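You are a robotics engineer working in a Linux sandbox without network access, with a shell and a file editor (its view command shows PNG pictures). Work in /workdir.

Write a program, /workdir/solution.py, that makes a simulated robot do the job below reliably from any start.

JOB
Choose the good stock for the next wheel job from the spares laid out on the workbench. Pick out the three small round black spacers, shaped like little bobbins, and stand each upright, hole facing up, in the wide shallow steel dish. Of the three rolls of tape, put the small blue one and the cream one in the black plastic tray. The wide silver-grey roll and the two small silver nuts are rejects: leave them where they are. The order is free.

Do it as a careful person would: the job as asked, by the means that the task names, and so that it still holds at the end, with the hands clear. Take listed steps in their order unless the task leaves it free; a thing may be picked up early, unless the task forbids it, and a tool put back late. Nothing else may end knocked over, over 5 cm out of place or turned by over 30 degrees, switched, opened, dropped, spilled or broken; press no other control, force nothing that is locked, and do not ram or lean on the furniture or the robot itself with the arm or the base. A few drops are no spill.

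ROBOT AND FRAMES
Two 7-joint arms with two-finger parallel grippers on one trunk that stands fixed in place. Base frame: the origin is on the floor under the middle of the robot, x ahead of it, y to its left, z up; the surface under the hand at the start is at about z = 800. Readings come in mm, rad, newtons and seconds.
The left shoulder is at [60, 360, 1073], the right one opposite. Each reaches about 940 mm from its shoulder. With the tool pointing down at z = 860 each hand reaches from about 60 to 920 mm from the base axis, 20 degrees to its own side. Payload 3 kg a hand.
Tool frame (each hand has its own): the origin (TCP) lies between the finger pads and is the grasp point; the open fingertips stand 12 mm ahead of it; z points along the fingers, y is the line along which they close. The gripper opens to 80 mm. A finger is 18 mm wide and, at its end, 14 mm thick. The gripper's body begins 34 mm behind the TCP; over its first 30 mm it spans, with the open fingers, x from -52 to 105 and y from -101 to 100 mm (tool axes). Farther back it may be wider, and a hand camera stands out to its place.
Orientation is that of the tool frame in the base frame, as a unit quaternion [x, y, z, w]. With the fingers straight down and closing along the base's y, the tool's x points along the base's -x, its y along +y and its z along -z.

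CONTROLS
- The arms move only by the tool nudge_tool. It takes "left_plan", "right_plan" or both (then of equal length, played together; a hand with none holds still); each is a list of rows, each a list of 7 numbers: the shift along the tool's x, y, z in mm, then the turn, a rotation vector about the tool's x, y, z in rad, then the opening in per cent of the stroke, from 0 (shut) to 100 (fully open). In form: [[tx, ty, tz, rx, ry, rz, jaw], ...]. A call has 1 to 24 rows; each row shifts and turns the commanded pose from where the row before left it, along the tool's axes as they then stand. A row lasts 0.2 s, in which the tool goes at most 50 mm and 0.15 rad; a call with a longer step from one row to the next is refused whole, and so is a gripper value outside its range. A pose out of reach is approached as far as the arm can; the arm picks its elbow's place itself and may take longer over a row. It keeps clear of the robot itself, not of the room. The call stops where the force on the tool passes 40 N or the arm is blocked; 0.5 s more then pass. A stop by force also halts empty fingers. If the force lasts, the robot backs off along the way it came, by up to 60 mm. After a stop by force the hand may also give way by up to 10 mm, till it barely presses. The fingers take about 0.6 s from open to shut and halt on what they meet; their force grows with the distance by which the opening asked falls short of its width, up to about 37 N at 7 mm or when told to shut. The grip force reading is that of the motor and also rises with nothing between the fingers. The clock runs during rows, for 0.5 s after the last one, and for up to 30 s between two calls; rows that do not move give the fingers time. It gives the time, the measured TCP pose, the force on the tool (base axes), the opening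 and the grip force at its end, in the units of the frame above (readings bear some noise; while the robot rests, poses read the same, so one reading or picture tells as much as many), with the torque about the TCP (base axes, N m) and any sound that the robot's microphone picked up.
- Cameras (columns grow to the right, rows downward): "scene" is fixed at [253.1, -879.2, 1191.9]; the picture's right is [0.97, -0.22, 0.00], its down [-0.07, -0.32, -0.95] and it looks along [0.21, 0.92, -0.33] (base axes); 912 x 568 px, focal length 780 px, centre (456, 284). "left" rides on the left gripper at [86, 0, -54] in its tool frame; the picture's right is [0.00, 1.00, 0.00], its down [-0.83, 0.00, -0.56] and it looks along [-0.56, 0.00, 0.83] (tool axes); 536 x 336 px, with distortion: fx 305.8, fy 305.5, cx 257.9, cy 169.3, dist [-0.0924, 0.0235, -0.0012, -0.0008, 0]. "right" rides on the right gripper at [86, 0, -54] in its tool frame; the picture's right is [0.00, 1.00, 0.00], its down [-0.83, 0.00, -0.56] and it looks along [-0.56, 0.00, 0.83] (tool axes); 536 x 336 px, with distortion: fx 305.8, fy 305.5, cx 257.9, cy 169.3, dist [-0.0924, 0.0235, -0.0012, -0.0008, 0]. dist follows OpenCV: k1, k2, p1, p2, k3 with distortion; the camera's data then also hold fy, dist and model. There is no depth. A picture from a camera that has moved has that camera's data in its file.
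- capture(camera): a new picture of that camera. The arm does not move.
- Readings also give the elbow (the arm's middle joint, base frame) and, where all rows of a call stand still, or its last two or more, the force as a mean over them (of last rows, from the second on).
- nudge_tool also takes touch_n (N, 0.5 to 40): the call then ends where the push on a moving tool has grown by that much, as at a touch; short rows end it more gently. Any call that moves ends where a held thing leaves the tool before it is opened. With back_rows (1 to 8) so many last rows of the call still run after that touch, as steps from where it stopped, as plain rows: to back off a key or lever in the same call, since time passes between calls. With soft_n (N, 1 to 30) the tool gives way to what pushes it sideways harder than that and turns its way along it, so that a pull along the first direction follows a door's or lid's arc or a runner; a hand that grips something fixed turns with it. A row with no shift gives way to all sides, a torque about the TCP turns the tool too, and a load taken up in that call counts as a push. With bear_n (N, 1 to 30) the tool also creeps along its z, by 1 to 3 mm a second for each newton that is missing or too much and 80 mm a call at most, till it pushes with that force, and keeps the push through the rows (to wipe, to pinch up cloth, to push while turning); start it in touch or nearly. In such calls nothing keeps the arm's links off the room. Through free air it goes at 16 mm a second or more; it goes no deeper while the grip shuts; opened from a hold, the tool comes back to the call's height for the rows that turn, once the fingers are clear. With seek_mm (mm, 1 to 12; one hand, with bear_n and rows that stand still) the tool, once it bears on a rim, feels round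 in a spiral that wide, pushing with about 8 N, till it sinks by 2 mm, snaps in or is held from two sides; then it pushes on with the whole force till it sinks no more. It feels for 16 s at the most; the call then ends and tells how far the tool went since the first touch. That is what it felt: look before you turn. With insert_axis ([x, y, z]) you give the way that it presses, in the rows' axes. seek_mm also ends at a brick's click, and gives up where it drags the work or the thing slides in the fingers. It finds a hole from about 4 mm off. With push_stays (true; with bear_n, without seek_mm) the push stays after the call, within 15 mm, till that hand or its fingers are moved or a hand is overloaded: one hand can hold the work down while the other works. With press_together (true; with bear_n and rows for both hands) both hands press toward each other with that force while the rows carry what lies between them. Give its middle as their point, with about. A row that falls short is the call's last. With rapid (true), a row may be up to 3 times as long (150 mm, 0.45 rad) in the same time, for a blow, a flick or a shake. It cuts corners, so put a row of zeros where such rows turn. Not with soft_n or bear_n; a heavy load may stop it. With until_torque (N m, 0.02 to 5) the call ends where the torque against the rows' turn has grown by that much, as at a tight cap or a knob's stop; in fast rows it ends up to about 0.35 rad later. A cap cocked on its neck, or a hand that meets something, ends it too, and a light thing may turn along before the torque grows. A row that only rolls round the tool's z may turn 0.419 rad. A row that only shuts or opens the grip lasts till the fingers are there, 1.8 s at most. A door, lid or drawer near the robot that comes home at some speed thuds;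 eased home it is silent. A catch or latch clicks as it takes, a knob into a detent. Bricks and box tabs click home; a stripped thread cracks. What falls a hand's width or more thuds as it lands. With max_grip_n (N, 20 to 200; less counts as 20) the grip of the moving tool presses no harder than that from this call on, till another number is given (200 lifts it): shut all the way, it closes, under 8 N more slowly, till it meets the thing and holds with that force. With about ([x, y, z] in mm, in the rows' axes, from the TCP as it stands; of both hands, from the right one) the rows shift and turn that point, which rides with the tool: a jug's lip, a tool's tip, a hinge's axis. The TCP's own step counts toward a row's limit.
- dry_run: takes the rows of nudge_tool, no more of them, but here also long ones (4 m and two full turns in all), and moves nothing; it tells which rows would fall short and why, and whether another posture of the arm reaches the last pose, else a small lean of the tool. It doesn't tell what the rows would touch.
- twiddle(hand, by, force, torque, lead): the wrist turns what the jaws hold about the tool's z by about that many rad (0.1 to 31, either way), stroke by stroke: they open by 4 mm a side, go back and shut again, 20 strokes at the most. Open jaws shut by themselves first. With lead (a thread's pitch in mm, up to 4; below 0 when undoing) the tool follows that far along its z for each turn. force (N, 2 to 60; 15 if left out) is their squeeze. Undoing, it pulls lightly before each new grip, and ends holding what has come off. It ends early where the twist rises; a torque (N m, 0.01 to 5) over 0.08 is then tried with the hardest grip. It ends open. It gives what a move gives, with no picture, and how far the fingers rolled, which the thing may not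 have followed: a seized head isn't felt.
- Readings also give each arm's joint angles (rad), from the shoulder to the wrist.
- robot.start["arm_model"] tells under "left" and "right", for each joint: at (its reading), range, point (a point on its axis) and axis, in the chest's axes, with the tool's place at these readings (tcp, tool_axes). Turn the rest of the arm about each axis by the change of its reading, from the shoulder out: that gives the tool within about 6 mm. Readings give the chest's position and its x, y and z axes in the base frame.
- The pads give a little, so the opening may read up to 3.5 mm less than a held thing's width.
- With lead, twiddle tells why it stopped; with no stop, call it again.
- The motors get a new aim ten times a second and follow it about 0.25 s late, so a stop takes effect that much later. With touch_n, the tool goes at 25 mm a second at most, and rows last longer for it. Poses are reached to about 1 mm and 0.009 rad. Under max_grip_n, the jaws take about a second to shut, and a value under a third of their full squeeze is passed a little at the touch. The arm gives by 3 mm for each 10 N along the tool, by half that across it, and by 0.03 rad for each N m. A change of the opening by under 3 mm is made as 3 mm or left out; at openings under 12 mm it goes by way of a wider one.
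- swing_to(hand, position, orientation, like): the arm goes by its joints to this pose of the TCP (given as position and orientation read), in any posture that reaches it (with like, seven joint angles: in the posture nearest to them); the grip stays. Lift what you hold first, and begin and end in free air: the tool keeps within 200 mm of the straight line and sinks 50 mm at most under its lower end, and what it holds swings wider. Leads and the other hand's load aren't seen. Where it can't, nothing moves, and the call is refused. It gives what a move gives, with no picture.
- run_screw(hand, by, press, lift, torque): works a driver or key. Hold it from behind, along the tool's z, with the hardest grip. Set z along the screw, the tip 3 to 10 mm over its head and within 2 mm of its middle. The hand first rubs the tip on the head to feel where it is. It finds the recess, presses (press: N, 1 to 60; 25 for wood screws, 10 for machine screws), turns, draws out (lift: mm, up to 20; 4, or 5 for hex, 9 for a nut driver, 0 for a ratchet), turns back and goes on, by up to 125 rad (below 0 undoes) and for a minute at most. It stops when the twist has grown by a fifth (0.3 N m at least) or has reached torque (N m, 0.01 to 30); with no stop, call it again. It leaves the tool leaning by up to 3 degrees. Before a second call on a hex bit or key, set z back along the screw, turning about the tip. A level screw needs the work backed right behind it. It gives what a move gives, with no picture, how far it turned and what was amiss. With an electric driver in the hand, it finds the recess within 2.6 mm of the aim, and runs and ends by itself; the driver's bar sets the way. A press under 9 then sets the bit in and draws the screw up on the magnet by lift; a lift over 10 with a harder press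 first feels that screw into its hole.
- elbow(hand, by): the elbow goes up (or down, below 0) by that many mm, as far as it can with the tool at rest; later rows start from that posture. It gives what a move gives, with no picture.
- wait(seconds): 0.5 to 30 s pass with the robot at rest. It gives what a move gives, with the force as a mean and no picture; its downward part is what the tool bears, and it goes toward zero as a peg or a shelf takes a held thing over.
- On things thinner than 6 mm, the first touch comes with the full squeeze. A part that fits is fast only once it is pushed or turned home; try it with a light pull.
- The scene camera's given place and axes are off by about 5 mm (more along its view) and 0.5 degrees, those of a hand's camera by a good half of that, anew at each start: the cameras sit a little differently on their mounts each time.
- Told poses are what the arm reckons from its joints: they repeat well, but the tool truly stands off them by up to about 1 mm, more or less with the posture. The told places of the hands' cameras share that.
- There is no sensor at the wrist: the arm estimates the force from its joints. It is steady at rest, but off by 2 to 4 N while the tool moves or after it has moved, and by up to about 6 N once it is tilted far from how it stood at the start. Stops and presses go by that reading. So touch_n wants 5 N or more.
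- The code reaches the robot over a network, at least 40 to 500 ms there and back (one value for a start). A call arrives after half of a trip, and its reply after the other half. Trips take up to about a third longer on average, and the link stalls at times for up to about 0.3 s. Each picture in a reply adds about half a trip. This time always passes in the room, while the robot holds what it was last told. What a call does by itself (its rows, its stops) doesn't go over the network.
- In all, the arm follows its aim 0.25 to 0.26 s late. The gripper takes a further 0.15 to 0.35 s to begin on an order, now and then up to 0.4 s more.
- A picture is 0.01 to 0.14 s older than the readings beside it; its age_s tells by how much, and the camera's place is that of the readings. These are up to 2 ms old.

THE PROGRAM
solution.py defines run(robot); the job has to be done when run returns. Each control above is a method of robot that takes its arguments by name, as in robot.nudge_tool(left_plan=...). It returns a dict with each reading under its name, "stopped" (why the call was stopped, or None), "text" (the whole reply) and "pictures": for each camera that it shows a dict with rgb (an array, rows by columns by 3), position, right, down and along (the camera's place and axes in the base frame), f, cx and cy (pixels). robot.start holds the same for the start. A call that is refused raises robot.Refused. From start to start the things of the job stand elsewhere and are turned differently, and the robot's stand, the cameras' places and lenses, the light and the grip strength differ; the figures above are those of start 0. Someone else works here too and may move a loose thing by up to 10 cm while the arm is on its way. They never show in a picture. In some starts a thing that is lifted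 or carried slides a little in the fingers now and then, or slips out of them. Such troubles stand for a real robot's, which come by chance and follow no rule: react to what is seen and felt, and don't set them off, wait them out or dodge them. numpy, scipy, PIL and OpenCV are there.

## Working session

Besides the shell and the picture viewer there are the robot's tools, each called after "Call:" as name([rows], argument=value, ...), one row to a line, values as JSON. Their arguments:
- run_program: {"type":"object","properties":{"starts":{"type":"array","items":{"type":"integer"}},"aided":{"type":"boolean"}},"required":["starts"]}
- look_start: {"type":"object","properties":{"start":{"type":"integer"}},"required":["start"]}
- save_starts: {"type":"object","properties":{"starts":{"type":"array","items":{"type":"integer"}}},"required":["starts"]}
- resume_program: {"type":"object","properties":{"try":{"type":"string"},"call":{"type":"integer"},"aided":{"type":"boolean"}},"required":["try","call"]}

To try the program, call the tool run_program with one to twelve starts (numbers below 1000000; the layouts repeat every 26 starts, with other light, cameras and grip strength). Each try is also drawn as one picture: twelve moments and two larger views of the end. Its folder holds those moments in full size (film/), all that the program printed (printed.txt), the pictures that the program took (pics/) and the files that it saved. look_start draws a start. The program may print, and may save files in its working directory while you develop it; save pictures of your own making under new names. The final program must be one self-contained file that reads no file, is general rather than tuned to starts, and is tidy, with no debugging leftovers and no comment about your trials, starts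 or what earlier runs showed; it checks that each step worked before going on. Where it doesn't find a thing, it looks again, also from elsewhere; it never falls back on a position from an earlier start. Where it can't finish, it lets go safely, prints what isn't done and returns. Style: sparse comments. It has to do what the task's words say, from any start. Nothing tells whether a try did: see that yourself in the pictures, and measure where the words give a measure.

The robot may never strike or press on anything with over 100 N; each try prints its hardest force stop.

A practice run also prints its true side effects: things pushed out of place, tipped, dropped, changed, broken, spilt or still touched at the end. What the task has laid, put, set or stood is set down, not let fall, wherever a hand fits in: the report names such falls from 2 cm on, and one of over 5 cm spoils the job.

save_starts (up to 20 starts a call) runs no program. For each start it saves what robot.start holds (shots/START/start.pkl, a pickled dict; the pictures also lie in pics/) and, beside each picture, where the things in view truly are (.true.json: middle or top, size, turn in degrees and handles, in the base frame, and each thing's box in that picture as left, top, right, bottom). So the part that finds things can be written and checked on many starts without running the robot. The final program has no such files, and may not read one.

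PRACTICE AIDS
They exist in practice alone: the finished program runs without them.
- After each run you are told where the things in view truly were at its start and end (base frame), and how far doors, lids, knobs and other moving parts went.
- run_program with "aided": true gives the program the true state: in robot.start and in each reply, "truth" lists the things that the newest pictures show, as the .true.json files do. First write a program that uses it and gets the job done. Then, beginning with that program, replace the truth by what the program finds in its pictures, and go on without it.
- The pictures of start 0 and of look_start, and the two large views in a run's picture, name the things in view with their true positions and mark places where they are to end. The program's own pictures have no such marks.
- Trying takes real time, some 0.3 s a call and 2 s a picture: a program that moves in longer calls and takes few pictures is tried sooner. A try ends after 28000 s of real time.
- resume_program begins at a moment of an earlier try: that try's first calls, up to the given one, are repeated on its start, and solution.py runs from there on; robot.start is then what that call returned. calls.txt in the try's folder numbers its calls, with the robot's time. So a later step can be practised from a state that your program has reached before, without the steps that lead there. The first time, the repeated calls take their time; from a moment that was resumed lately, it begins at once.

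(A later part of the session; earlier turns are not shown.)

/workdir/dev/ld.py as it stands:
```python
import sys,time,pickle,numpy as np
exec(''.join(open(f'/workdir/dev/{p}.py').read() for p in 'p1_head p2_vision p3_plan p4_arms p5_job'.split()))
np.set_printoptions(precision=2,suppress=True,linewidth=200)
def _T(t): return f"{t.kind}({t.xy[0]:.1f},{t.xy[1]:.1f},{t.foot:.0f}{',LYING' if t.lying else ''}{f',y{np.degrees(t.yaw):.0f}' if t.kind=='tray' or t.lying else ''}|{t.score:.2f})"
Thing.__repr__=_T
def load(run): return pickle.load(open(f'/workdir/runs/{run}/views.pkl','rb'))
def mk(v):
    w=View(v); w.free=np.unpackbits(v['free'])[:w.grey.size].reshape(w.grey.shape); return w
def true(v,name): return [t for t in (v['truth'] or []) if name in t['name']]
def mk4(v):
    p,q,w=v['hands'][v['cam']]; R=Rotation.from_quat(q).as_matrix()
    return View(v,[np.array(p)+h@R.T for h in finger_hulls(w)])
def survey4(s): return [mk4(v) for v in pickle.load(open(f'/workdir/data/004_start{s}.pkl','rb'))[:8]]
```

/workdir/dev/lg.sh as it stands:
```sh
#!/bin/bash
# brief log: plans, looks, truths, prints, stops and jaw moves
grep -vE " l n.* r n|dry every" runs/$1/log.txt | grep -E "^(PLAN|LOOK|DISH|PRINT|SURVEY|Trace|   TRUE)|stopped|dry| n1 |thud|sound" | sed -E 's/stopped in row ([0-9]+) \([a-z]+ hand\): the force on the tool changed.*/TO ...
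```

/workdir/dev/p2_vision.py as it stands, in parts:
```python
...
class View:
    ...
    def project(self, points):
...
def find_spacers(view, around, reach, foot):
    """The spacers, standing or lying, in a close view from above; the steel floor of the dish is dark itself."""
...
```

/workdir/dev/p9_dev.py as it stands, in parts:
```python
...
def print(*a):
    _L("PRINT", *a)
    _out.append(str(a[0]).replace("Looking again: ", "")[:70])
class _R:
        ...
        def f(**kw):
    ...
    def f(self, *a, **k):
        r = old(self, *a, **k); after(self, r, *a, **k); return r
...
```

Call:
run_program(starts=[1,4,5,6,7,8,9,11], aided=true)

```text
start 1: the program ran to its end; ended at 475 s after 193 calls; force stops 0; side effects: none; picture: runs/009_start1/film.png
truly, at the start (base frame, mm): hub spacer middle [584.0, 90.0, 805.0], turned -29.0 degrees; dish top [937.0, -332.0, 814.0], turned -53.0 degrees; hub spacer middle [422.0, 110.0, 805.0], turned -143.0 degrees; hub spacer middle [627.0, 44.0, 805.0], turned 78.0 degrees; insulating tape middle [620.0, -297.0, 809.0], turned 133.0 degrees; tray top [868.0, 304.0, 804.0], turned -123.0 degrees; masking tape middle [398.0, -2.0, 812.0], turned -49.0 degrees; duct tape middle [533.0, -90.0, 824.0], turned 142.0 degrees; spare eight mm nut middle [644.0, 232.0, 803.0], turned 108.0 degrees; spare eight mm nut middle [718.0, 59.0, 803.0], turned -174.0 degrees; parts dish middle [937.0, -332.0, 821.0], turned -53.0 degrees
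truly, at the end (base frame, mm): hub spacer middle [929.0, -358.0, 819.0], turned -11.0 degrees; dish top [937.0, -332.0, 814.0], turned -53.0 degrees; hub spacer middle [902.0, -333.0, 819.0], turned -111.0 degrees; hub spacer middle [925.0, -313.0, 819.0], turned 115.0 degrees; insulating tape middle [905.0, 238.0, 813.0], turned 173.0 degrees; tray top [868.0, 304.0, 804.0], turned -123.0 degrees; masking tape middle [826.0, 308.0, 816.0], turned -7.0 degrees; duct tape middle [533.0, -90.0, 824.0], turned 142.0 degrees; spare eight mm nut middle [644.0, 232.0, 803.0], turned 108.0 degrees; spare eight mm nut middle [718.0, 59.0, 803.0], turned -174.0 degrees
the fingers missed the spacer / stopped in row 5 (left hand): the held thing left the tool; the comman / While letting go: the blue tape slipped out / Done.

start 4: the program ran to its end; ended at 442 s after 234 calls; force stops 0; side effects: none; picture: runs/009_start4/film.png
truly, at the start (base frame, mm): hub spacer middle [502.0, 85.0, 805.0], turned -61.0 degrees; dish top [858.0, -218.0, 814.0], turned -124.0 degrees; hub spacer middle [481.0, 118.0, 805.0], turned -1.0 degrees; hub spacer middle [759.0, -46.0, 805.0], turned 57.0 degrees; insulating tape middle [538.0, -82.0, 809.0], turned 117.0 degrees; tray top [644.0, 421.0, 804.0], turned 0.0 degrees; masking tape middle [282.0, 151.0, 812.0], turned -39.0 degrees; duct tape middle [400.0, 17.0, 824.0], turned -77.0 degrees; spare eight mm nut middle [566.0, 173.0, 803.0], turned -82.0 degrees; spare eight mm nut middle [441.0, 148.0, 803.0], turned 58.0 degrees; parts tray middle [644.0, 421.0, 820.0], turned 0.0 degrees; parts dish middle [858.0, -218.0, 821.0], turned -124.0 degrees
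truly, at the end (base frame, mm): hub spacer middle [828.0, -221.0, 819.0], turned -117.0 degrees; dish top [858.0, -218.0, 814.0], turned -124.0 degrees; hub spacer middle [864.0, -238.0, 819.0], turned 91.0 degrees; hub spacer middle [857.0, -193.0, 819.0], turned 32.0 degrees; insulating tape middle [592.0, 344.0, 813.0], turned 161.0 degrees; tray top [644.0, 421.0, 804.0], turned 0.0 degrees; masking tape middle [610.0, 464.0, 816.0], turned 20.0 degrees; duct tape middle [400.0, 17.0, 824.0], turned -77.0 degrees; spare eight mm nut middle [566.0, 173.0, 803.0], turned -82.0 degrees; spare eight mm nut middle [441.0, 148.0, 803.0], turned 58.0 degrees; parts dish middle [858.0, -218.0, 821.0], turned -124.0 degrees; wooden chock middle [1111.0, -161.0, 838.0], turned -48.0 degrees
the spacer is not seen standing in the dish / the right hand fell short / the right hand fell short / the right hand fell short / the right hand fell short / the right hand fell short / the right hand fell short / the right hand fell short / the right hand fell short / the right hand fell short / the right hand fell short / the right hand fell short / the right hand fell short / the left hand fell short / the left hand fell short / the left hand fell short / the left hand fell short / the left hand fell short / the left hand fell short / the left hand fell short / the left hand fell short / the left hand fell short / the left hand fell short / the left hand fell short / the left hand fell short / the left hand fell short / the left hand fell short / the left hand fell short / While clearing the hands: the right hand fell short / Not done: 1 spacer not in place in the dish

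start 5: the program ran to its end; ended at 805 s after 424 calls; force stops 0; side effects: none; picture: runs/009_start5/film.png
truly, at the start (base frame, mm): hub spacer middle [528.0, 278.0, 805.0], turned 22.0 degrees; dish top [826.0, -252.0, 814.0], turned 12.0 degrees; hub spacer middle [448.0, 79.0, 805.0], turned -28.0 degrees; hub spacer middle [882.0, -131.0, 805.0], turned -174.0 degrees; insulating tape middle [558.0, -190.0, 809.0], turned -98.0 degrees; tray top [797.0, 361.0, 804.0], turned -78.0 degrees; masking tape middle [353.0, 163.0, 812.0], turned -53.0 degrees; duct tape middle [615.0, -47.0, 824.0], turned 129.0 degrees; spare eight mm nut middle [461.0, -13.0, 803.0], turned 30.0 degrees; spare eight mm nut middle [916.0, 78.0, 803.0], turned -179.0 degrees; parts tray middle [797.0, 361.0, 820.0], turned -78.0 degrees; parts dish middle [826.0, -252.0, 821.0], turned 12.0 degrees
truly, at the end (base frame, mm): hub spacer middle [839.0, -268.0, 819.0], turned -31.0 degrees; dish top [826.0, -251.0, 814.0], turned 12.0 degrees; hub spacer middle [802.0, -252.0, 819.0], turned -72.0 degrees; hub spacer middle [832.0, -230.0, 819.0], turned 179.0 degrees; insulating tape middle [827.0, 326.0, 813.0], turned -57.0 degrees; tray top [797.0, 361.0, 804.0], turned -78.0 degrees; masking tape middle [730.0, 361.0, 816.0], turned -11.0 degrees; duct tape middle [615.0, -47.0, 824.0], turned 129.0 degrees; spare eight mm nut middle [461.0, -13.0, 803.0], turned 30.0 degrees; spare eight mm nut middle [916.0, 78.0, 803.0], turned -179.0 degrees
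truly, parts that move: pump key slides from 0 (shut) to 2 (open) mm: -0 at the start, -0 to -0 on the way, -0 at the end
no way to take the spacer / the spacer is not seen standing in the dish / stopped in row 5 (left hand): the held thing left the tool; the comman / While letting go: the blue tape slipped out / stopped in row 5 (left hand): the held thing left the tool; the comman / the spacer is not seen standing in the dish / Done.

start 6: the program ran to its end; ended at 522 s after 213 calls; force stops 0; side effects: none; picture: runs/009_start6/film.png
truly, at the start (base frame, mm): hub spacer middle [469.0, 211.0, 805.0], turned -62.0 degrees; dish top [933.0, -349.0, 814.0], turned 132.0 degrees; hub spacer middle [440.0, 7.0, 805.0], turned -126.0 degrees; hub spacer middle [589.0, 17.0, 805.0], turned 49.0 degrees; insulating tape middle [744.0, -59.0, 809.0], turned -58.0 degrees; tray top [844.0, 323.0, 804.0], turned -32.0 degrees; masking tape middle [494.0, 99.0, 812.0], turned 135.0 degrees; duct tape middle [526.0, -79.0, 824.0], turned -84.0 degrees; spare eight mm nut middle [691.0, 19.0, 803.0], turned -118.0 degrees; spare eight mm nut middle [824.0, -169.0, 803.0], turned -144.0 degrees; parts tray middle [844.0, 323.0, 820.0], turned -32.0 degrees
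truly, at the end (base frame, mm): hub spacer middle [918.0, -369.0, 819.0], turned -79.0 degrees; dish top [933.0, -349.0, 814.0], turned 132.0 degrees; hub spacer middle [897.0, -351.0, 819.0], turned -69.0 degrees; hub spacer middle [919.0, -330.0, 819.0], turned 115.0 degrees; insulating tape middle [833.0, 228.0, 813.0], turned -22.0 degrees; tray top [844.0, 323.0, 804.0], turned -32.0 degrees; masking tape middle [828.0, 354.0, 816.0], turned 165.0 degrees; duct tape middle [526.0, -79.0, 824.0], turned -84.0 degrees; spare eight mm nut middle [691.0, 19.0, 803.0], turned -118.0 degrees; spare eight mm nut middle [824.0, -169.0, 803.0], turned -144.0 degrees
the spacer is not seen standing in the dish / stopped in row 5 (left hand): the held thing left the tool; the comman / While letting go: the blue tape slipped out / stopped in row 9 (left hand): the held thing left the tool; the comman / Done.

start 7: the program ran to its end; ended at 510 s after 264 calls; force stops 0; side effects: none; picture: runs/009_start7/film.png
truly, at the start (base frame, mm): hub spacer middle [467.0, 242.0, 805.0], turned -77.0 degrees; dish top [723.0, -247.0, 814.0], turned -2.0 degrees; hub spacer middle [770.0, -37.0, 805.0], turned -75.0 degrees; hub spacer middle [814.0, -50.0, 805.0], turned 10.0 degrees; insulating tape middle [856.0, -101.0, 809.0], turned 133.0 degrees; tray top [698.0, 342.0, 804.0], turned 123.0 degrees; masking tape middle [387.0, 85.0, 812.0], turned 42.0 degrees; duct tape middle [517.0, -72.0, 824.0], turned 140.0 degrees; spare eight mm nut middle [629.0, -137.0, 803.0], turned 52.0 degrees; spare eight mm nut middle [634.0, -37.0, 803.0], turned 166.0 degrees; parts dish middle [723.0, -247.0, 821.0], turned -2.0 degrees; parts tray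 middle [698.0, 342.0, 820.0], turned 123.0 degrees
truly, at the end (base frame, mm): hub spacer middle [697.0, -250.0, 819.0], turned -125.0 degrees; dish top [724.0, -247.0, 814.0], turned -2.0 degrees; hub spacer middle [741.0, -266.0, 819.0], turned -90.0 degrees; hub spacer middle [734.0, -223.0, 819.0], turned -43.0 degrees; insulating tape middle [629.0, 258.0, 813.0], turned 162.0 degrees; tray top [698.0, 341.0, 804.0], turned 123.0 degrees; masking tape middle [712.0, 321.0, 816.0], turned 71.0 degrees; duct tape middle [517.0, -72.0, 824.0], turned 140.0 degrees; spare eight mm nut middle [629.0, -137.0, 803.0], turned 52.0 degrees; spare eight mm nut middle [634.0, -37.0, 803.0], turned 166.0 degrees
stopped in row 12 (right hand): the held thing left the tool; the comm / the fingers missed the spacer / stopped in row 5 (right hand): the held thing left the tool; the comma / While letting go: the blue tape slipped out / stopped in row 5 (left hand): the held thing left the tool; the comman / stopped in row 5 (left hand): the held thing left the tool; the comman / Done.

start 8: the program ran to its end; ended at 312 s after 146 calls; force stops 0; side effects: none; picture: runs/009_start8/film.png
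truly, at the start (base frame, mm): hub spacer middle [654.0, -140.0, 805.0], turned -4.0 degrees; dish top [874.0, -589.0, 814.0], turned 51.0 degrees; hub spacer middle [463.0, 41.0, 805.0], turned 104.0 degrees; hub spacer middle [703.0, -193.0, 805.0], turned 134.0 degrees; insulating tape middle [511.0, -265.0, 809.0], turned -28.0 degrees; tray top [809.0, 94.0, 804.0], turned 151.0 degrees; masking tape middle [307.0, 2.0, 812.0], turned -144.0 degrees; duct tape middle [560.0, -95.0, 824.0], turned -49.0 degrees; spare eight mm nut middle [478.0, -136.0, 803.0], turned -68.0 degrees; spare eight mm nut middle [580.0, -349.0, 803.0], turned 33.0 degrees
truly, at the end (base frame, mm): hub spacer middle [875.0, -570.0, 819.0], turned 146.0 degrees; dish top [874.0, -589.0, 814.0], turned 51.0 degrees; hub spacer middle [839.0, -581.0, 819.0], turned 176.0 degrees; hub spacer middle [862.0, -610.0, 819.0], turned 134.0 degrees; insulating tape middle [803.0, 160.0, 813.0], turned 8.0 degrees; tray top [809.0, 94.0, 804.0], turned 151.0 degrees; masking tape middle [760.0, 65.0, 816.0], turned -117.0 degrees; duct tape middle [560.0, -95.0, 824.0], turned -49.0 degrees; spare eight mm nut middle [478.0, -136.0, 803.0], turned -68.0 degrees; spare eight mm nut middle [580.0, -349.0, 803.0], turned 33.0 degrees
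the spacer is not seen standing in the dish / Done.

start 9: the program ran to its end; ended at 2052 s after 978 calls; force stops 0; side effects: spacer tipped; duct tape was pushed out of place; duct tape was to be left alone; picture: runs/009_start9/film.png
truly, at the start (base frame, mm): hub spacer middle [536.0, 152.0, 805.0], turned 172.0 degrees; dish top [884.0, -399.0, 814.0], turned -74.0 degrees; hub spacer middle [778.0, -89.0, 805.0], turned 75.0 degrees; hub spacer middle [828.0, -139.0, 805.0], turned 152.0 degrees; insulating tape middle [676.0, -1.0, 809.0], turned -69.0 degrees; tray top [789.0, 393.0, 804.0], turned 141.0 degrees; masking tape middle [388.0, 168.0, 812.0], turned -155.0 degrees; duct tape middle [581.0, -167.0, 824.0], turned -148.0 degrees; spare eight mm nut middle [611.0, 89.0, 803.0], turned -114.0 degrees; spare eight mm nut middle [583.0, 28.0, 803.0], turned -173.0 degrees; parts tray middle [789.0, 393.0, 820.0], turned 141.0 degrees; parts dish middle [884.0, -399.0, 821.0], turned -74.0 degrees
truly, at the end (base frame, mm): hub spacer middle [855.0, -395.0, 819.0], turned 155.0 degrees; dish top [884.0, -399.0, 814.0], turned -74.0 degrees; hub spacer middle [892.0, -372.0, 819.0], turned -175.0 degrees; hub spacer middle [884.0, -423.0, 819.0], turned 155.0 degrees; insulating tape middle [817.0, 351.0, 813.0], turned -42.0 degrees; masking tape middle [815.0, 453.0, 816.0], turned -119.0 degrees; duct tape middle [718.0, 356.0, 828.0], turned -105.0 degrees; spare eight mm nut middle [611.0, 89.0, 803.0], turned -114.0 degrees; spare eight mm nut middle [583.0, 28.0, 803.0], turned -173.0 degrees
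stopped in row 12 (right hand): the held thing left the tool; the comm / stopped in row 6 (right hand): the held thing left the tool; the comma / the spacer is not seen standing in the dish / no cream tape where one was expected / stopped in row 4 (right hand): the held thing left the tool; the comma / Done.

start 11: the program ran to its end; ended at 390 s after 181 calls; force stops 0; side effects: none; picture: runs/009_start11/film.png
truly, at the start (base frame, mm): hub spacer middle [476.0, 249.0, 805.0], turned -1.0 degrees; dish top [919.0, -287.0, 814.0], turned 65.0 degrees; hub spacer middle [884.0, 148.0, 805.0], turned -149.0 degrees; hub spacer middle [813.0, -68.0, 805.0], turned 25.0 degrees; insulating tape middle [713.0, -39.0, 809.0], turned 107.0 degrees; tray top [770.0, 428.0, 804.0], turned 127.0 degrees; masking tape middle [364.0, 116.0, 812.0], turned -58.0 degrees; duct tape middle [620.0, 154.0, 824.0], turned -121.0 degrees; spare eight mm nut middle [436.0, 219.0, 803.0], turned -171.0 degrees; spare eight mm nut middle [785.0, 56.0, 803.0], turned 84.0 degrees; parts tray middle [770.0, 428.0, 820.0], turned 127.0 degrees; parts dish middle [919.0, -287.0, 821.0], turned 65.0 degrees
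truly, at the end (base frame, mm): hub spacer middle [882.0, -293.0, 819.0], turned -52.0 degrees; dish top [919.0, -287.0, 814.0], turned 65.0 degrees; hub spacer middle [912.0, -311.0, 819.0], turned -45.0 degrees; hub spacer middle [909.0, -267.0, 819.0], turned 26.0 degrees; insulating tape middle [825.0, 423.0, 813.0], turned 141.0 degrees; tray top [770.0, 428.0, 804.0], turned 127.0 degrees; masking tape middle [728.0, 380.0, 816.0], turned -16.0 degrees; duct tape middle [620.0, 154.0, 824.0], turned -121.0 degrees; spare eight mm nut middle [436.0, 219.0, 803.0], turned -171.0 degrees; spare eight mm nut middle [785.0, 56.0, 803.0], turned 84.0 degrees
truly, parts that move: pump key slides from 0 (shut) to 2 (open) mm: -0 at the start, -0 to -0 on the way, -0 at the end
the fingers missed the cream tape / Done.
```

```bash
cd /workdir; ls runs | tail -9; echo; bash dev/lg.sh 009_start4 230 | grep -v TRUE | head -24; grep -n -B6 -m2 "fell short" runs/009_start4/log.txt | cut -c1-330
```

```text
008_start1
009_start1
009_start11
009_start4
009_start5
009_start6
009_start7
009_start8
009_start9

DISH dish(856.2,-217.4,800|0.71) []
SURVEY spacer(498.4,85.0,800|1.10), spacer(755.6,-45.5,800|1.10), spacer(477.1,117.6,800|1.10), spacer(504.7,98.6,800|0.76), spacer(484.6,130.6,800|0.62)] 10 12
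PLAN spacer(498.4,85.0,800|1.10) right tilt0 side0 rise0 rightsFalse c3.9 [498.36  84.98 813.8    4.46   0.  ] [ 828.2  -221.44  827.8     3.49    0.  ] dish(856.2,-217.4,800|0.71)
LOOK spacer(498.4,85.0,800|1.10) -> spacer(501.1,86.4,800|0.85)
  #23 t44.4 r n1 [500.6, 86.5, 813.8] w14.8  Q[ 0.5  0.6  0.2  1.9 -0.2  0.6 -0.4]  
  #29 t57.5 r n12 [828.8, -221.4, 827.9] w14.8  Q[ 0.2  1.1  0.   1.  -0.   1.1 -0.2] 5 TOUCH
  #30 t58.9 r n6 [828.5, -221.1, 827.8] w14.8  Q[ 0.2  1.1  0.   1.  -0.   1.1 -0.2] 5 TOUCH
  #31 t60.1 r n1 [828.5, -221.1, 827.8] w23.2  Q[ 0.2  1.1  0.   1.  -0.   1.1 -0.2]  
DISH dish(856.0,-217.3,800|0.71) [spacer(827.7,-221.7,814,LYING,y150|0.70)]
PRINT Looking again: the spacer is not seen standing in the dish
DISH dish(856.1,-217.5,800|0.70) [spacer(827.6,-221.9,814,LYING,y160|0.67)]
SURVEY spacer(477.2,118.5,800|1.10), spacer(755.4,-45.5,800|1.10), spacer(482.8,132.6,800|0.62), spacer(437.6,148.4,800|0.60), spacer(827.6,-221.9,814,LYING,y160|0.67)] 11 10
PLAN spacer(477.2,118.5,800|1.10) right tilt15 side0 rise0 rightsFalse c3.2 [477.16 118.45 815.72   4.34   0.26] [ 864.07 -237.52  829.72    5.91    0.26] dish(856.1,-217.5,800|0.70)
LOOK spacer(477.2,118.5,800|1.10) -> spacer(480.0,119.1,800|0.83)
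  #60 t121.1 r n1 [480.3, 119.3, 816.5] w14.1  Q[ 0.5  0.8  0.4  1.6 -0.4  1.1 -0.1]  
  #66 t135.5 r n12 [864.4, -237.7, 830.8] w14.1  Q[-0.1  1.1  0.5  1.1 -0.7  0.9 -2.3] 5 TOUCH
  #67 t137.0 r n7 [864.1, -237.4, 830.9] w14.1  Q[-0.1  1.1  0.5  1.1 -0.7  0.9 -2.3] 5 TOUCH
  #68 t138.5 r n1 [864.1, -237.4, 830.9] w23.2  Q[-0.1  1.1  0.5  1.1 -0.7  0.9 -2.3]  
DISH dish(856.7,-218.5,800|0.70) [spacer(863.8,-238.6,814|0.86), spacer(828.9,-222.7,814|0.71)]
PLAN spacer(755.4,-45.5,800|1.10) right tilt15 side0 rise0 rightsFalse c2.3 [755.37 -45.46 815.72   6.53   0.26] [ 856.74 -194.48  829.72    6.31    0.26] dish(856.7,-218.5,800|0.70)
LOOK spacer(755.4,-45.5,800|1.10) -> spacer(759.3,-46.9,800|0.90)
  #78 t152.6 r n1 [759.8, -47.1, 815.2] w14.8  Q[-0.   1.   0.6  1.4 -0.8  0.7 -2.5]  
  #83 t162.2 r n13 [856.9, -195.4, 829.2] w14.8  Q[-0.1  1.1  0.6  1.1 -0.8  0.8 -2.6] 5 TOUCH
  #84 t163.7 r n6 [856.4, -195.0, 829.3] w14.8  Q[-0.1  1.1  0.6  1.1 -0.7  0.8 -2.6] 5 TOUCH
142-  #142 t285.8 r n14 [834.7, -185.2, 925.6] w0.0 F[-0.4, 3.1, 0.8] Q[-0.1  1.1  0.8  1.  -1.   1.3 -1.5]  
143-DISH dish(856.3,-217.8,800|0.72) [spacer(863.1,-238.1,814|0.92), spacer(827.8,-222.2,814,LYING,y150|0.69), spacer(855.0,-196.3,814|0.68)]
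144-SURVEY [cream(605.8,463.8,804|0.95), grey(396.4,15.3,800|0.76), dish(856.3,-217.8,800|0.72), blue(588.0,343.9,804|0.97), tray(635.5,417.7,800,y1|0.86), spacer(437.6,148.2,800|0.69), spacer(863.1,-238.1,814|0.92), spacer(827.8,-222.2,814,LYING,y150|0.69), spacer(855.0,-196.3,814|0.68)] 13 12
145-  #144 dry every row is in reach
146-PLAN spacer(827.8,-222.2,814,LYING,y150|0.69) right tilt0 side0 rise0 rightsFalse c1.4 [ 827.8  -222.21  827.8     3.32    0.  ] [625.   -50.   813.8    3.64   0.  ] None
147-  #145 t290.5 r n19 [832.7, -197.4, 917.8] w31.9 F[1.2, 0.8, 0.2] Q[ 0.1  1.3  0.6  0.5 -0.7  1.6 -1.1]   right hand out of reach, approached as far as the arm can: row 9 (row 9: the arm is stretched; short by 2.0 mm and 0.07 rad)
148:PRINT Looking again: the right hand fell short
149-  #146 t292.2 r n5 [830.0, -198.3, 968.0] w31.9 F[-0.6, 3.1, -0.2] Q[ 0.1  1.2  0.5  0.5 -0.6  1.6 -1.1]   right hand out of reach, approached as far as the arm can: row 3 (row 3: the arm is stretched; short by 19.0 mm and 0.0 rad)
150:PRINT Looking again: the right hand fell short
```

```bash
cd /workdir; grep -E "^(SURVEY|PLAN|LOOK|PRINT|DISH)" runs/009_start9/log.txt | cut -c1-250 | head -70
```

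```text
DISH dish(882.8,-395.3,800|0.61) []
SURVEY [cream(388.7,164.0,800|0.76), grey(583.1,-172.3,800|0.68), dish(882.8,-395.3,800|0.61), blue(676.7,-6.3,800|0.83), tray(788.8,392.1,800,y142|0.87), spacer(779.4,-92.1,800|1.10), spacer(829.2,-142.4,800|1.10), spacer(535.8,149.2,800|1.10), spac
PLAN spacer(779.4,-92.1,800|1.10) right tilt8 side0 rise0 rightsFalse c1.7 [779.41 -92.09 814.94   6.64   0.14] [ 850.83 -395.25  828.94    6.24    0.14] dish(882.8,-395.3,800|0.61)
LOOK spacer(779.4,-92.1,800|1.10) -> spacer(774.5,-89.6,800|0.83)
PRINT Looking again: stopped in row 12 (right hand): the held thing left the tool; the commanded pose is now the measured one
DISH dish(882.8,-395.0,800|0.59) []
SURVEY [cream(389.0,164.4,800|0.73), grey(583.2,-172.1,800|0.67), dish(882.8,-395.0,800|0.59), blue(676.8,-5.9,800|0.83), tray(788.7,392.3,800,y142|0.86), spacer(829.5,-141.9,800|1.10), spacer(536.9,149.0,800|1.10), spacer(804.6,-296.1,800|1.07)] 10 
PLAN spacer(829.5,-141.9,800|1.10) right tilt8 side0 rise0 rightsFalse c1.8 [ 829.48 -141.89  814.94    6.56    0.14] [ 850.8  -395.    828.94    6.24    0.14] dish(882.8,-395.0,800|0.59)
LOOK spacer(829.5,-141.9,800|1.10) -> spacer(824.5,-139.6,800|0.80)
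PRINT Looking again: stopped in row 6 (right hand): the held thing left the tool; the commanded pose is now the measured one
DISH dish(882.9,-394.8,800|0.60) []
SURVEY [cream(388.8,164.1,800|0.76), grey(583.1,-171.8,800|0.64), dish(882.9,-394.8,800|0.60), blue(676.4,-6.1,800|0.83), tray(788.8,392.4,800,y142|0.88), spacer(831.5,-160.9,800|1.10), spacer(536.7,147.9,800|1.10), spacer(805.1,-296.3,800|1.05)] 9 1
PLAN spacer(536.7,147.9,800|1.10) right tilt8 side0 rise0 rightsFalse c1.7 [536.74 147.93 814.94   7.1    0.14] [ 850.87 -394.85  828.94    6.24    0.14] dish(882.9,-394.8,800|0.60)
LOOK spacer(536.7,147.9,800|1.10) -> spacer(533.0,149.5,800|0.70)
DISH dish(879.6,-397.4,800|0.60) [spacer(851.8,-393.3,814|0.90)]
PLAN spacer(805.1,-296.3,800|1.05) right tilt15 side0 rise0 rightsFalse c2.0 [ 805.12 -296.31  815.72    6.19    0.26] [ 883.55 -377.35  829.72    6.09    0.26] dish(879.6,-397.4,800|0.60)
LOOK spacer(805.1,-296.3,800|1.05) -> spacer(799.5,-293.2,800,LYING,y120|0.81)
PLAN spacer(799.5,-293.2,800,LYING,y120|1.05) right tilt-20 side0 rise0.0 rightsTrue c1.7 [ 798.03 -290.67  816.15    2.09   -0.35] [531.65 -30.43 816.57   2.46   0.82] None
LOOK spacer(799.5,-293.2,800,LYING,y120|1.05) -> spacer(802.6,-297.6,800,LYING,y120|0.73)
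PLAN spacer(524.6,-25.4,800|1.05) right tilt15 side0 rise0 rightsFalse c2.2 [524.61 -25.42 815.72   5.51   0.26] [ 883.55 -377.35  829.72    6.09    0.26] dish(879.6,-397.4,800|0.60)
LOOK spacer(524.6,-25.4,800|1.05) -> spacer(527.9,-24.8,800|0.82)
DISH dish(880.1,-396.7,800|0.60) [spacer(852.4,-393.0,814|0.86), spacer(883.6,-376.4,814|0.64)]
PLAN blue(676.4,-6.1,800|0.83) left tilt0 side0 rise0 rightsFalse c0.0 [676.44  -6.06 815.5    2.61   0.  ] [816.8  350.22 819.5    3.13   0.  ] tray(788.8,392.4,800,y142|0.88)
LOOK blue(676.4,-6.1,800|0.83) -> blue(673.7,-2.3,800|0.96)
LOOK blue(816.6,349.7,804|0.83) -> blue(815.4,348.0,804|0.79)
PLAN cream(388.8,164.1,800|0.76) left tilt0 side-1 rise0 rightsFalse c0.0 [412.89 204.45 817.     2.6    0.  ] [809.9  499.31 821.     3.26   0.  ] tray(788.8,392.4,800,y142|0.88)
LOOK cream(388.8,164.1,800|0.76) -> cream(385.6,166.7,800|0.85)
LOOK cream(815.1,452.6,804|0.76) -> cream(813.7,450.2,804|0.69)
PLAN spacer(831.5,-160.9,800|1.10) right tilt20 side0 rise0 rightsFalse c2.6 [ 831.52 -160.95  816.15    5.84    0.35] [ 880.12 -420.71  830.15    5.51    0.35] dish(880.1,-396.7,800|0.60)
LOOK spacer(831.5,-160.9,800|1.10) -> spacer(828.0,-157.0,800|0.83)
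DISH dish(881.3,-395.5,800|0.60) [spacer(881.4,-419.8,814|0.77), spacer(853.4,-392.1,814,LYING,y150|0.73), spacer(884.8,-375.5,814,LYING,y140|0.65)]
PRINT Looking again: the spacer is not seen standing in the dish
DISH dish(882.7,-395.2,800|0.60) [spacer(882.7,-419.4,814|0.80), spacer(854.6,-392.0,814,LYING,y140|0.72), spacer(886.2,-375.5,814,LYING,y130|0.68)]
SURVEY [grey(806.1,442.7,804|0.78), cream(585.6,-169.4,800|0.44), dish(882.7,-395.2,800|0.60), blue(822.0,348.3,804|0.90), tray(788.8,392.1,800,y142|0.86), spacer(584.0,24.1,800|0.66), spacer(882.7,-419.4,814|0.80), spacer(854.6,-392.0,814,LYING,y140
PLAN spacer(854.6,-392.0,814,LYING,y140|0.72) right tilt8 side0 rise0 rightsFalse c2.6 [ 854.61 -391.97  828.94    6.24    0.14] [625.   -50.   814.94   6.79   0.14] None
LOOK spacer(854.6,-392.0,814,LYING,y140|0.72) -> spacer(851.3,-393.6,814|0.89)
PLAN spacer(851.3,-393.6,814|0.72) right tilt8 side0 rise0 rightsFalse c1.7 [ 851.35 -393.62  828.94    6.24    0.14] [ 850.65 -395.21  828.94    6.24    0.14] dish(882.7,-395.2,800|0.60)
LOOK spacer(851.3,-393.6,814|0.72) -> spacer(851.1,-393.7,814|0.87)
DISH dish(879.8,-397.6,800|0.60) [spacer(852.0,-394.4,814|0.90), spacer(883.5,-377.3,814|0.69), spacer(880.1,-421.2,814|0.66)]
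PLAN cream(585.6,-169.4,800|0.44) left tilt0 side-1 rise0 rightsFalse c0.8 [ 618.98 -136.25  817.      2.35    0.  ] [719.65 402.09 821.     3.13   0.  ] tray(788.8,392.1,800,y142|0.86)
LOOK cream(585.6,-169.4,800|0.44) -> cream(581.4,-167.3,800|0.47)
PRINT Looking again: no cream tape where one was expected
DISH dish(882.9,-394.8,800|0.60) [spacer(882.9,-419.1,814|0.78), spacer(886.3,-375.0,814,LYING,y140|0.69), spacer(854.8,-392.3,814,LYING,y140|0.68)]
SURVEY [cream(821.0,455.0,804|0.78), grey(721.2,354.6,804|0.73), dish(882.9,-394.8,800|0.60), blue(822.7,348.4,804|0.85), tray(788.6,392.0,800,y142|0.86), spacer(882.9,-419.1,814|0.78), spacer(886.3,-375.0,814,LYING,y140|0.69), spacer(854.8,-392.3,81
PLAN spacer(886.3,-375.0,814,LYING,y140|0.69) right tilt15 side0 rise0 rightsFalse c5.4 [ 886.29 -375.03  829.72    6.26    0.26] [650.   -25.   815.72   6.1    0.26] None
LOOK spacer(886.3,-375.0,814,LYING,y140|0.69) -> spacer(882.9,-376.8,814|0.55)
PLAN spacer(882.9,-376.8,814|0.69) right tilt20 side0 rise0 rightsFalse c6.8 [ 882.91 -376.85  830.15    6.26    0.35] [ 886.94 -374.82  830.15    6.27    0.35] dish(882.9,-394.8,800|0.60)
LOOK spacer(882.9,-376.8,814|0.69) -> spacer(883.5,-376.5,814|0.60)
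DISH dish(879.8,-397.5,800|0.60) [spacer(852.1,-394.3,814|0.91), spacer(886.6,-374.2,814|0.68), spacer(880.1,-421.1,814|0.66)]
DISH dish(882.9,-394.9,800|0.62) [spacer(882.7,-419.1,814|0.80), spacer(854.8,-392.5,814,LYING,y160|0.70), spacer(889.6,-372.2,814,LYING,y100|0.67)]
SURVEY [cream(821.3,455.3,804|0.78), grey(721.2,354.5,804|0.72), dish(882.9,-394.9,800|0.62), blue(822.9,348.3,804|0.84), tray(789.0,391.9,800,y142|0.87), spacer(882.7,-419.1,814|0.80), spacer(854.8,-392.5,814,LYING,y160|0.70), spacer(889.6,-372.2,81
PLAN spacer(854.8,-392.5,814,LYING,y160|0.70) right tilt-20 side0 rise0.0 rightsTrue c3.1 [ 852.1  -391.46  830.15    2.79   -0.35] [ 582.18 -104.7   816.57    2.56    0.82] None
LOOK spacer(854.8,-392.5,814,LYING,y160|0.70) -> spacer(854.7,-391.0,814|0.62)
PLAN spacer(854.7,-391.0,814|0.70) right tilt8 side0 rise0 rightsFalse c1.7 [ 854.66 -391.04  828.94    6.07    0.14] [ 850.88 -394.87  828.94    6.24    0.14] dish(882.9,-394.9,800|0.62)
LOOK spacer(854.7,-391.0,814|0.70) -> spacer(851.6,-393.7,814|0.85)
DISH dish(879.8,-397.5,800|0.62) [spacer(851.4,-394.2,814|0.90), spacer(886.5,-374.2,814|0.67), spacer(880.1,-420.9,814|0.67)]
DISH dish(882.8,-395.0,800|0.60) [spacer(882.7,-419.3,814|0.78), spacer(889.5,-372.8,814,LYING,y120|0.70), spacer(854.1,-392.7,814,LYING,y150|0.69)]
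SURVEY [cream(820.9,455.4,804|0.80), grey(721.1,354.9,804|0.73), dish(882.8,-395.0,800|0.60), blue(822.8,348.5,804|0.85), tray(788.8,392.1,800,y142|0.87), spacer(882.7,-419.3,814|0.78), spacer(889.5,-372.8,814,LYING,y120|0.70), spacer(854.1,-392.7,81
PLAN spacer(889.5,-372.8,814,LYING,y120|0.70) right tilt20 side0 rise0 rightsFalse c5.3 [ 889.5  -372.79  830.15    6.09    0.35] [625.   -50.   816.15   5.56   0.35] None
LOOK spacer(889.5,-372.8,814,LYING,y120|0.70) -> spacer(887.5,-373.7,814|0.56)
PLAN spacer(887.5,-373.7,814|0.70) right tilt20 side0 rise0 rightsFalse c4.7 [ 887.48 -373.71  830.15    6.09    0.35] [ 886.83 -375.    830.15    6.27    0.35] dish(882.8,-395.0,800|0.60)
LOOK spacer(887.5,-373.7,814|0.70) -> spacer(886.3,-373.4,814|0.57)
DISH dish(880.1,-397.6,800|0.60) [spacer(851.7,-394.3,814|0.90), spacer(887.1,-374.3,814|0.68), spacer(880.3,-421.1,814|0.67)]
DISH dish(882.8,-394.9,800|0.61) [spacer(882.8,-419.2,814|0.79), spacer(854.0,-392.4,814,LYING,y160|0.71), spacer(890.0,-372.4,814|0.64)]
SURVEY [cream(821.1,455.5,804|0.79), grey(721.1,355.0,804|0.73), dish(882.8,-394.9,800|0.61), blue(822.8,348.7,804|0.85), tray(788.8,392.4,800,y142|0.87), spacer(882.8,-419.2,814|0.79), spacer(854.0,-392.4,814,LYING,y160|0.71), spacer(890.0,-372.4,81
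PLAN spacer(854.0,-392.4,814,LYING,y160|0.71) right tilt-20 side0 rise0.0 rightsTrue c2.8 [ 851.3  -391.45  830.15    2.79   -0.35] [ 582.18 -104.7   816.57    2.56    0.82] None
LOOK spacer(854.0,-392.4,814,LYING,y160|0.71) -> spacer(853.8,-391.3,814|0.62)
PLAN spacer(853.8,-391.3,814|0.71) right tilt8 side0 rise0 rightsFalse c1.7 [ 853.79 -391.27  828.94    6.24    0.14] [ 850.81 -394.86  828.94    6.24    0.14] dish(882.8,-394.9,800|0.61)
LOOK spacer(853.8,-391.3,814|0.71) -> spacer(850.7,-394.1,814|0.88)
DISH dish(880.0,-397.6,800|0.61) [spacer(852.0,-394.6,814|0.90), spacer(887.1,-374.2,814|0.71), spacer(880.3,-421.1,814|0.66)]
```

```bash
cd /workdir; for s in 1 5 6 7 9; do echo "== $s"; grep -B2 -A1 -E "^  #.*left the tool" runs/009_start$s/log.txt | grep -v PRINT | sed -E 's/F\[[^]]*\]//; s/Q\[[^]]*\]//; s/; the commanded.*//' | cut -c1-150; done
```

```text
== 1
  #109 t255.6 l n3 [618.5, -297.0, 820.6] w79.7   8 
  #110 t257.7 l n1 [618.7, -297.1, 820.9] w61.1    
  #111 t259.5 l n5 [618.7, -297.0, 874.5] w42.9    stopped in row 5 (left hand): the held thing left the tool
== 5
  #100 t197.8 l n3 [556.8, -189.8, 815.4] w79.9   8 
  #101 t199.8 l n1 [556.6, -189.8, 815.4] w60.2    
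  #102 t201.4 l n5 [556.2, -189.6, 868.3] w36.2    stopped in row 5 (left hand): the held thing left the tool
--
  #152 t296.4 l n3 [325.5, 124.0, 817.1] w45.9   8 
  #153 t298.1 l n1 [325.7, 124.2, 817.0] w16.2    
  #154 t299.7 l n5 [325.5, 124.2, 870.4] w0.0    stopped in row 5 (left hand): the held thing left the tool
== 6
  #100 t236.7 l n3 [745.0, -56.2, 817.9] w79.7   8 
  #101 t238.7 l n1 [745.3, -56.3, 818.3] w59.2    
  #102 t240.8 l n5 [745.1, -56.2, 869.4] w32.5    stopped in row 5 (left hand): the held thing left the tool
--
  #152 t371.1 l n1 [466.0, 57.7, 816.7] w16.1    
  #153 t373.0 l n5 [466.2, 57.8, 869.5] w16.1    
  #154 t375.6 l n23 [583.7, 139.5, 870.9] w0.0    stopped in row 9 (left hand): the held thing left the tool
== 7
  #22 t38.7 r n1 [465.7, 242.2, 814.5] w14.0    
  #23 t39.9 r n3 [466.1, 242.8, 825.9] w14.0    
  #24 t42.7 r n16 [611.4, 70.7, 832.8] w0.0    stopped in row 12 (right hand): the held thing left the tool
--
  #128 t232.1 r n3 [854.5, -102.5, 819.5] w79.5   8 
  #129 t233.8 r n1 [853.9, -102.4, 819.3] w61.0    
  #130 t235.4 r n5 [853.5, -102.4, 872.5] w51.0    stopped in row 5 (right hand): the held thing left the tool
--
  #158 t294.0 l n3 [353.8, 47.8, 817.6] w46.2   8 
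  #159 t295.7 l n1 [353.9, 47.7, 817.6] w18.0    
  #160 t297.0 l n5 [353.3, 47.9, 869.5] w0.0    stopped in row 5 (left hand): the held thing left the tool
--
  #205 t390.6 l n3 [351.7, 46.7, 816.9] w46.5   8 
  #206 t391.7 l n1 [351.6, 46.3, 817.3] w17.5    
  #207 t393.4 l n5 [350.9, 46.3, 870.5] w0.0    stopped in row 5 (left hand): the held thing left the tool
== 9
  #23 t48.1 r n1 [775.1, -90.1, 814.2] w14.8    
  #24 t49.5 r n3 [775.0, -89.9, 826.6] w14.8    
  #25 t52.6 r n18 [832.8, -322.6, 869.0] w0.0    stopped in row 12 (right hand): the held thing left the tool
--
  #52 t114.8 r n1 [824.4, -139.3, 814.3] w15.1    
  #53 t116.2 r n3 [824.6, -139.4, 827.2] w15.1    
  #54 t118.1 r n15 [839.1, -224.9, 831.7] w0.0    stopped in row 6 (right hand): the held thing left the tool
--
  #509 t1092.9 r n3 [888.0, -372.6, 830.3] w32.0   8 
  #510 t1094.3 r n1 [887.6, -372.3, 830.0] w14.8    
  #511 t1095.8 r n4 [887.6, -373.3, 868.4] w0.0    stopped in row 4 (right hand): the held thing left the tool
```

```bash
cd /workdir; for s in 1 5 6 7 9 11; do echo "== $s"; grep -E "TRUE|left the tool;|missed" runs/009_start$s/log.txt | grep -v "^PRINT.*left the tool" | sed -E 's/F\[[^]]*\]//; s/Q\[[^]]*\]//; s/stopped in.*/SLIP/; s/   TRUE //; s/\.0//g' | grep -vE "nut|dish|tray|chock|wheel|pump" | awk 'NR>6' | cut -c1-70 | head -34 | paste -sd'|' ; done
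```

```text
== 1
PRINT Looking again: the fingers missed the spacer|hub spacer (559, 45, 805) 0|hub spacer (900, -332, 858) 0|hub spacer (902, -333, 819) 0|hub spacer (925, -313, 856) 0|rag (1326, -477, 802) None|hub spacer (925, -313, 819) 0|hub spacer (928, -358, 857) 0|hub spacer (929, -358, 819) 0|  #111 t259.5 l n5 [618.7, -297, 874.5] w42.9    SLIP|insulating tape (612, -313, 809) 0|masking tape (826, 308, 816) 0|ball tin (1054, 560, 809) 0|insulating tape (905, 238, 813) 0
== 5
hub spacer (802, -253, 858) 0|hub spacer (802, -252, 819) 0|hub spacer (838, -271, 857) 0|hub spacer (837, -270, 819) 0|  #102 t201.4 l n5 [556.2, -189.6, 868.3] w36.2    SLIP|insulating tape (557, -189, 809) 0|hub spacer (839, -269, 857) 0|hub spacer (839, -269, 819) 0|  #154 t299.7 l n5 [325.5, 124.2, 870.4] w0    SLIP|masking tape (340, 155, 812) 0|hub spacer (840, -269, 819) 0|hub spacer (832, -230, 854) 1|hub spacer (832, -230, 819) 0|insulating tape (827, 326, 813) 0|brush tin (1199, 544, 837) 0|masking tape (730, 361, 816) 0|ball tin (938, 642, 809) 0|hub spacer (840, -269, 857) 1|hub spacer (839, -269, 858) 0|hub spacer (839, -268, 819) 0|hub spacer (840, -269, 856) 0|hub spacer (839, -269, 857) 1
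== 6
hub spacer (896, -351, 859) 0|rag (1320, -454, 802) None|hub spacer (896, -351, 819) 0|hub spacer (917, -369, 855) 1|hub spacer (918, -369, 819) 0|hub spacer (897, -351, 819) 0|hub spacer (919, -330, 856) 0|hub spacer (919, -330, 819) 0|  #102 t240.8 l n5 [745.1, -56.2, 869.4] w32.5    SLIP|insulating tape (779, -58, 809) 0|insulating tape (833, 228, 813) 0|  #154 t375.6 l n23 [583.7, 139.5, 870.9] w0    SLIP|masking tape (563, 137, 812) 0|masking tape (828, 354, 816) 0|ball tin (1050, 584, 809) 0
== 7
  #24 t42.7 r n16 [611.4, 70.7, 832.8] w0    SLIP|hub spacer (595, 103, 805) 0|hub spacer (740, -265, 858) 0|hub spacer (741, -266, 819) 0|PRINT Looking again: the fingers missed the spacer|hub spacer (583, 158, 805) 0|hub spacer (733, -223, 856) 0|hub spacer (734, -223, 819) 0|hub spacer (698, -250, 858) 0|hub spacer (697, -250, 819) 0|  #130 t235.4 r n5 [853.5, -102.4, 872.5] w51    SLIP|insulating tape (856, -100, 809) 0|  #160 t297 l n5 [353.3, 47.9, 869.5] w0    SLIP|masking tape (384, 84, 812) 0|insulating tape (629, 258, 813) 0|  #207 t393.4 l n5 [350.9, 46.3, 870.5] w0    SLIP|masking tape (382, 81, 812) 0|masking tape (712, 321, 816) 0
== 9
  #25 t52.6 r n18 [832.8, -322.6, 869] w0    SLIP|hub spacer (803, -294, 807) 90|  #54 t118.1 r n15 [839.1, -224.9, 831.7] w0    SLIP|hub spacer (831, -159, 805) 0|hub spacer (853, -396, 857) 0|hub spacer (855, -394, 819) 0|hub spacer (530, -28, 805) 180|hub spacer (889, -377, 857) 180|hub spacer (887, -378, 819) 180|insulating tape (817, 351, 813) 0|ball tin (1010, 597, 809) 0|bearing ball (1016, 607, 804) 0|degreaser spray (984, 724, 912) 0|masking tape (815, 453, 816) 0|hub spacer (884, -423, 859) 0|hub spacer (884, -423, 819) 0|hub spacer (854, -394, 858) 0|hub spacer (855, -395, 819) 0|duct tape (718, 356, 828) 0|hub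 spacer (891, -375, 857) 180|hub spacer (891, -375, 819) 180|hub spacer (854, -395, 858) 0|hub spacer (854, -395, 819) 0|hub spacer (891, -375, 857) 179|hub spacer (854, -394, 857) 0|hub spacer (891, -375, 858) 180|hub spacer (892, -375, 819) 180|hub spacer (890, -375, 858) 180|hub spacer (892, -374, 819) 180|  #511 t1095.8 r n4 [887.6, -373.3, 868.4] w0    SLIP|hub spacer (892, -372, 819) 180|hub spacer (854, -395, 857) 1|hub spacer (854, -395, 856) 1|hub spacer (855, -395, 857) 0
== 11
hub spacer (881, -293, 857) 0|hub spacer (882, -293, 819) 0|hub spacer (907, -267, 855) 1|hub spacer (909, -267, 819) 0|hub spacer (651, 25, 805) 0|hub spacer (912, -310, 856) 0|hub spacer (912, -311, 819) 0|insulating tape (825, 423, 813) 0|ball tin (944, 685, 809) 0|bearing ball (952, 686, 804) 0|bearing ball (949, 695, 804) 0|PRINT Looking again: the fingers missed the cream tape|masking tape (403, 48, 812) 0|masking tape (728, 380, 816) 0
```

```bash
cd /workdir; cat > /tmp/t.py <<'EOF'
exec(open('/workdir/dev/ld.py').read())
from PIL import Image
ims=[]
for run in ['009_start4','009_start5','009_start6','009_start8','009_start9']:
    k=0
    for i,v in enumerate(load(run)):
        if v['tag']!='inspect_dish' or not v['truth']: continue
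        w=mk(v); S=[t for t in true(v,'hub spacer') if t['centre'][2]>815]
        if not S: continue
        c=np.array(true(v,'parts dish')[0]['centre'][:2]) if true(v,'parts dish') else np.array(true(v,'dish')[0]['top'][:2])
        F=find_spacers(w,c,60,814)
        if (len(F)!=len(S) or any(f.lying for f in F)) and k<2:
            k+=1; print(run,i,F,[t['centre'] for t in S],np.round(v['pose'],2),np.round(w.origin))
            x,y=w.project(np.r_[c,819]).astype(int); im=np.pad(v['rgb'],((150,150),(150,150),(0,0)))[y+60:y+240,x+50:x+250]
            im=(255*(im/255.)**0.6).astype(np.uint8)
            ims.append(cv2.resize(im,None,fx=2,fy=2,interpolation=cv2.INTER_CUBIC))
while len(ims)%4: ims.append(ims[0]*0)
Image.fromarray(np.vstack([np.hstack(ims[i:i+4]) for i in range(0,len(ims),4)])).save('/tmp/plot.png')
EOF
python3 /tmp/t.py
```

```text
009_start4 11 [spacer(827.7,-221.8,814,LYING,y150|0.69)] [[828.0, -221.0, 819.0]] [ 837.   -185.2   924.7     5.23    0.25] [ 871. -246.  999.]
009_start4 20 [spacer(827.6,-221.9,814,LYING,y160|0.68)] [[828.0, -221.0, 819.0]] [ 834.7  -184.4   925.2     5.24    0.26] [ 869. -244. 1001.]
009_start5 23 [spacer(837.7,-270.9,814|0.80), spacer(803.6,-253.0,814,LYING,y160|0.74)] [[837.0, -270.0, 819.0], [802.0, -252.0, 819.0]] [ 791.7  -230.9   924.2     5.72    0.27] [ 849. -267. 1000.]
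009_start5 42 [spacer(800.0,-249.8,814|0.76), spacer(832.6,-265.9,814,LYING,y60|0.68)] [[837.0, -270.0, 819.0], [802.0, -252.0, 819.0]] [ 830.8  -248.9   925.8     3.11   -0.  ] [ 745. -246.  980.]
009_start6 17 [spacer(899.6,-351.6,814|0.78), spacer(922.0,-331.6,814|0.72), spacer(921.0,-369.3,814,LYING,y170|0.72)] [[918.0, -369.0, 819.0], [897.0, -351.0, 819.0], [919.0, -330.0, 819.0]] [ 896.5  -350.3   925.2     6.29    0.26] [ 965. -350. 1000.]
009_start8 17 [spacer(860.0,-612.3,814|0.82), spacer(836.8,-583.2,814,LYING,y150|0.81), spacer(872.4,-570.8,814|0.69)] [[875.0, -570.0, 819.0], [839.0, -581.0, 819.0], [862.0, -610.0, 819.0]] [ 853.8  -559.    926.1     5.31    0.26] [ 892. -616. 1000.]
009_start9 43 [spacer(881.4,-419.8,814|0.77), spacer(853.4,-392.1,814,LYING,y150|0.73), spacer(884.8,-375.5,814,LYING,y140|0.66)] [[855.0, -394.0, 819.0], [887.0, -378.0, 819.0], [884.0, -423.0, 819.0]] [ 852.8  -371.    924.3     5.54    0.26] [ 902. -418.  999.]
009_start9 52 [spacer(882.7,-419.4,814|0.80), spacer(854.6,-392.0,814,LYING,y140|0.72), spacer(886.2,-375.5,814,LYING,y130|0.68)] [[855.0, -394.0, 819.0], [887.0, -378.0, 819.0], [884.0, -423.0, 819.0]] [ 871.3  -366.1   925.8     5.19    0.27] [ 902. -427. 1001.]
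```

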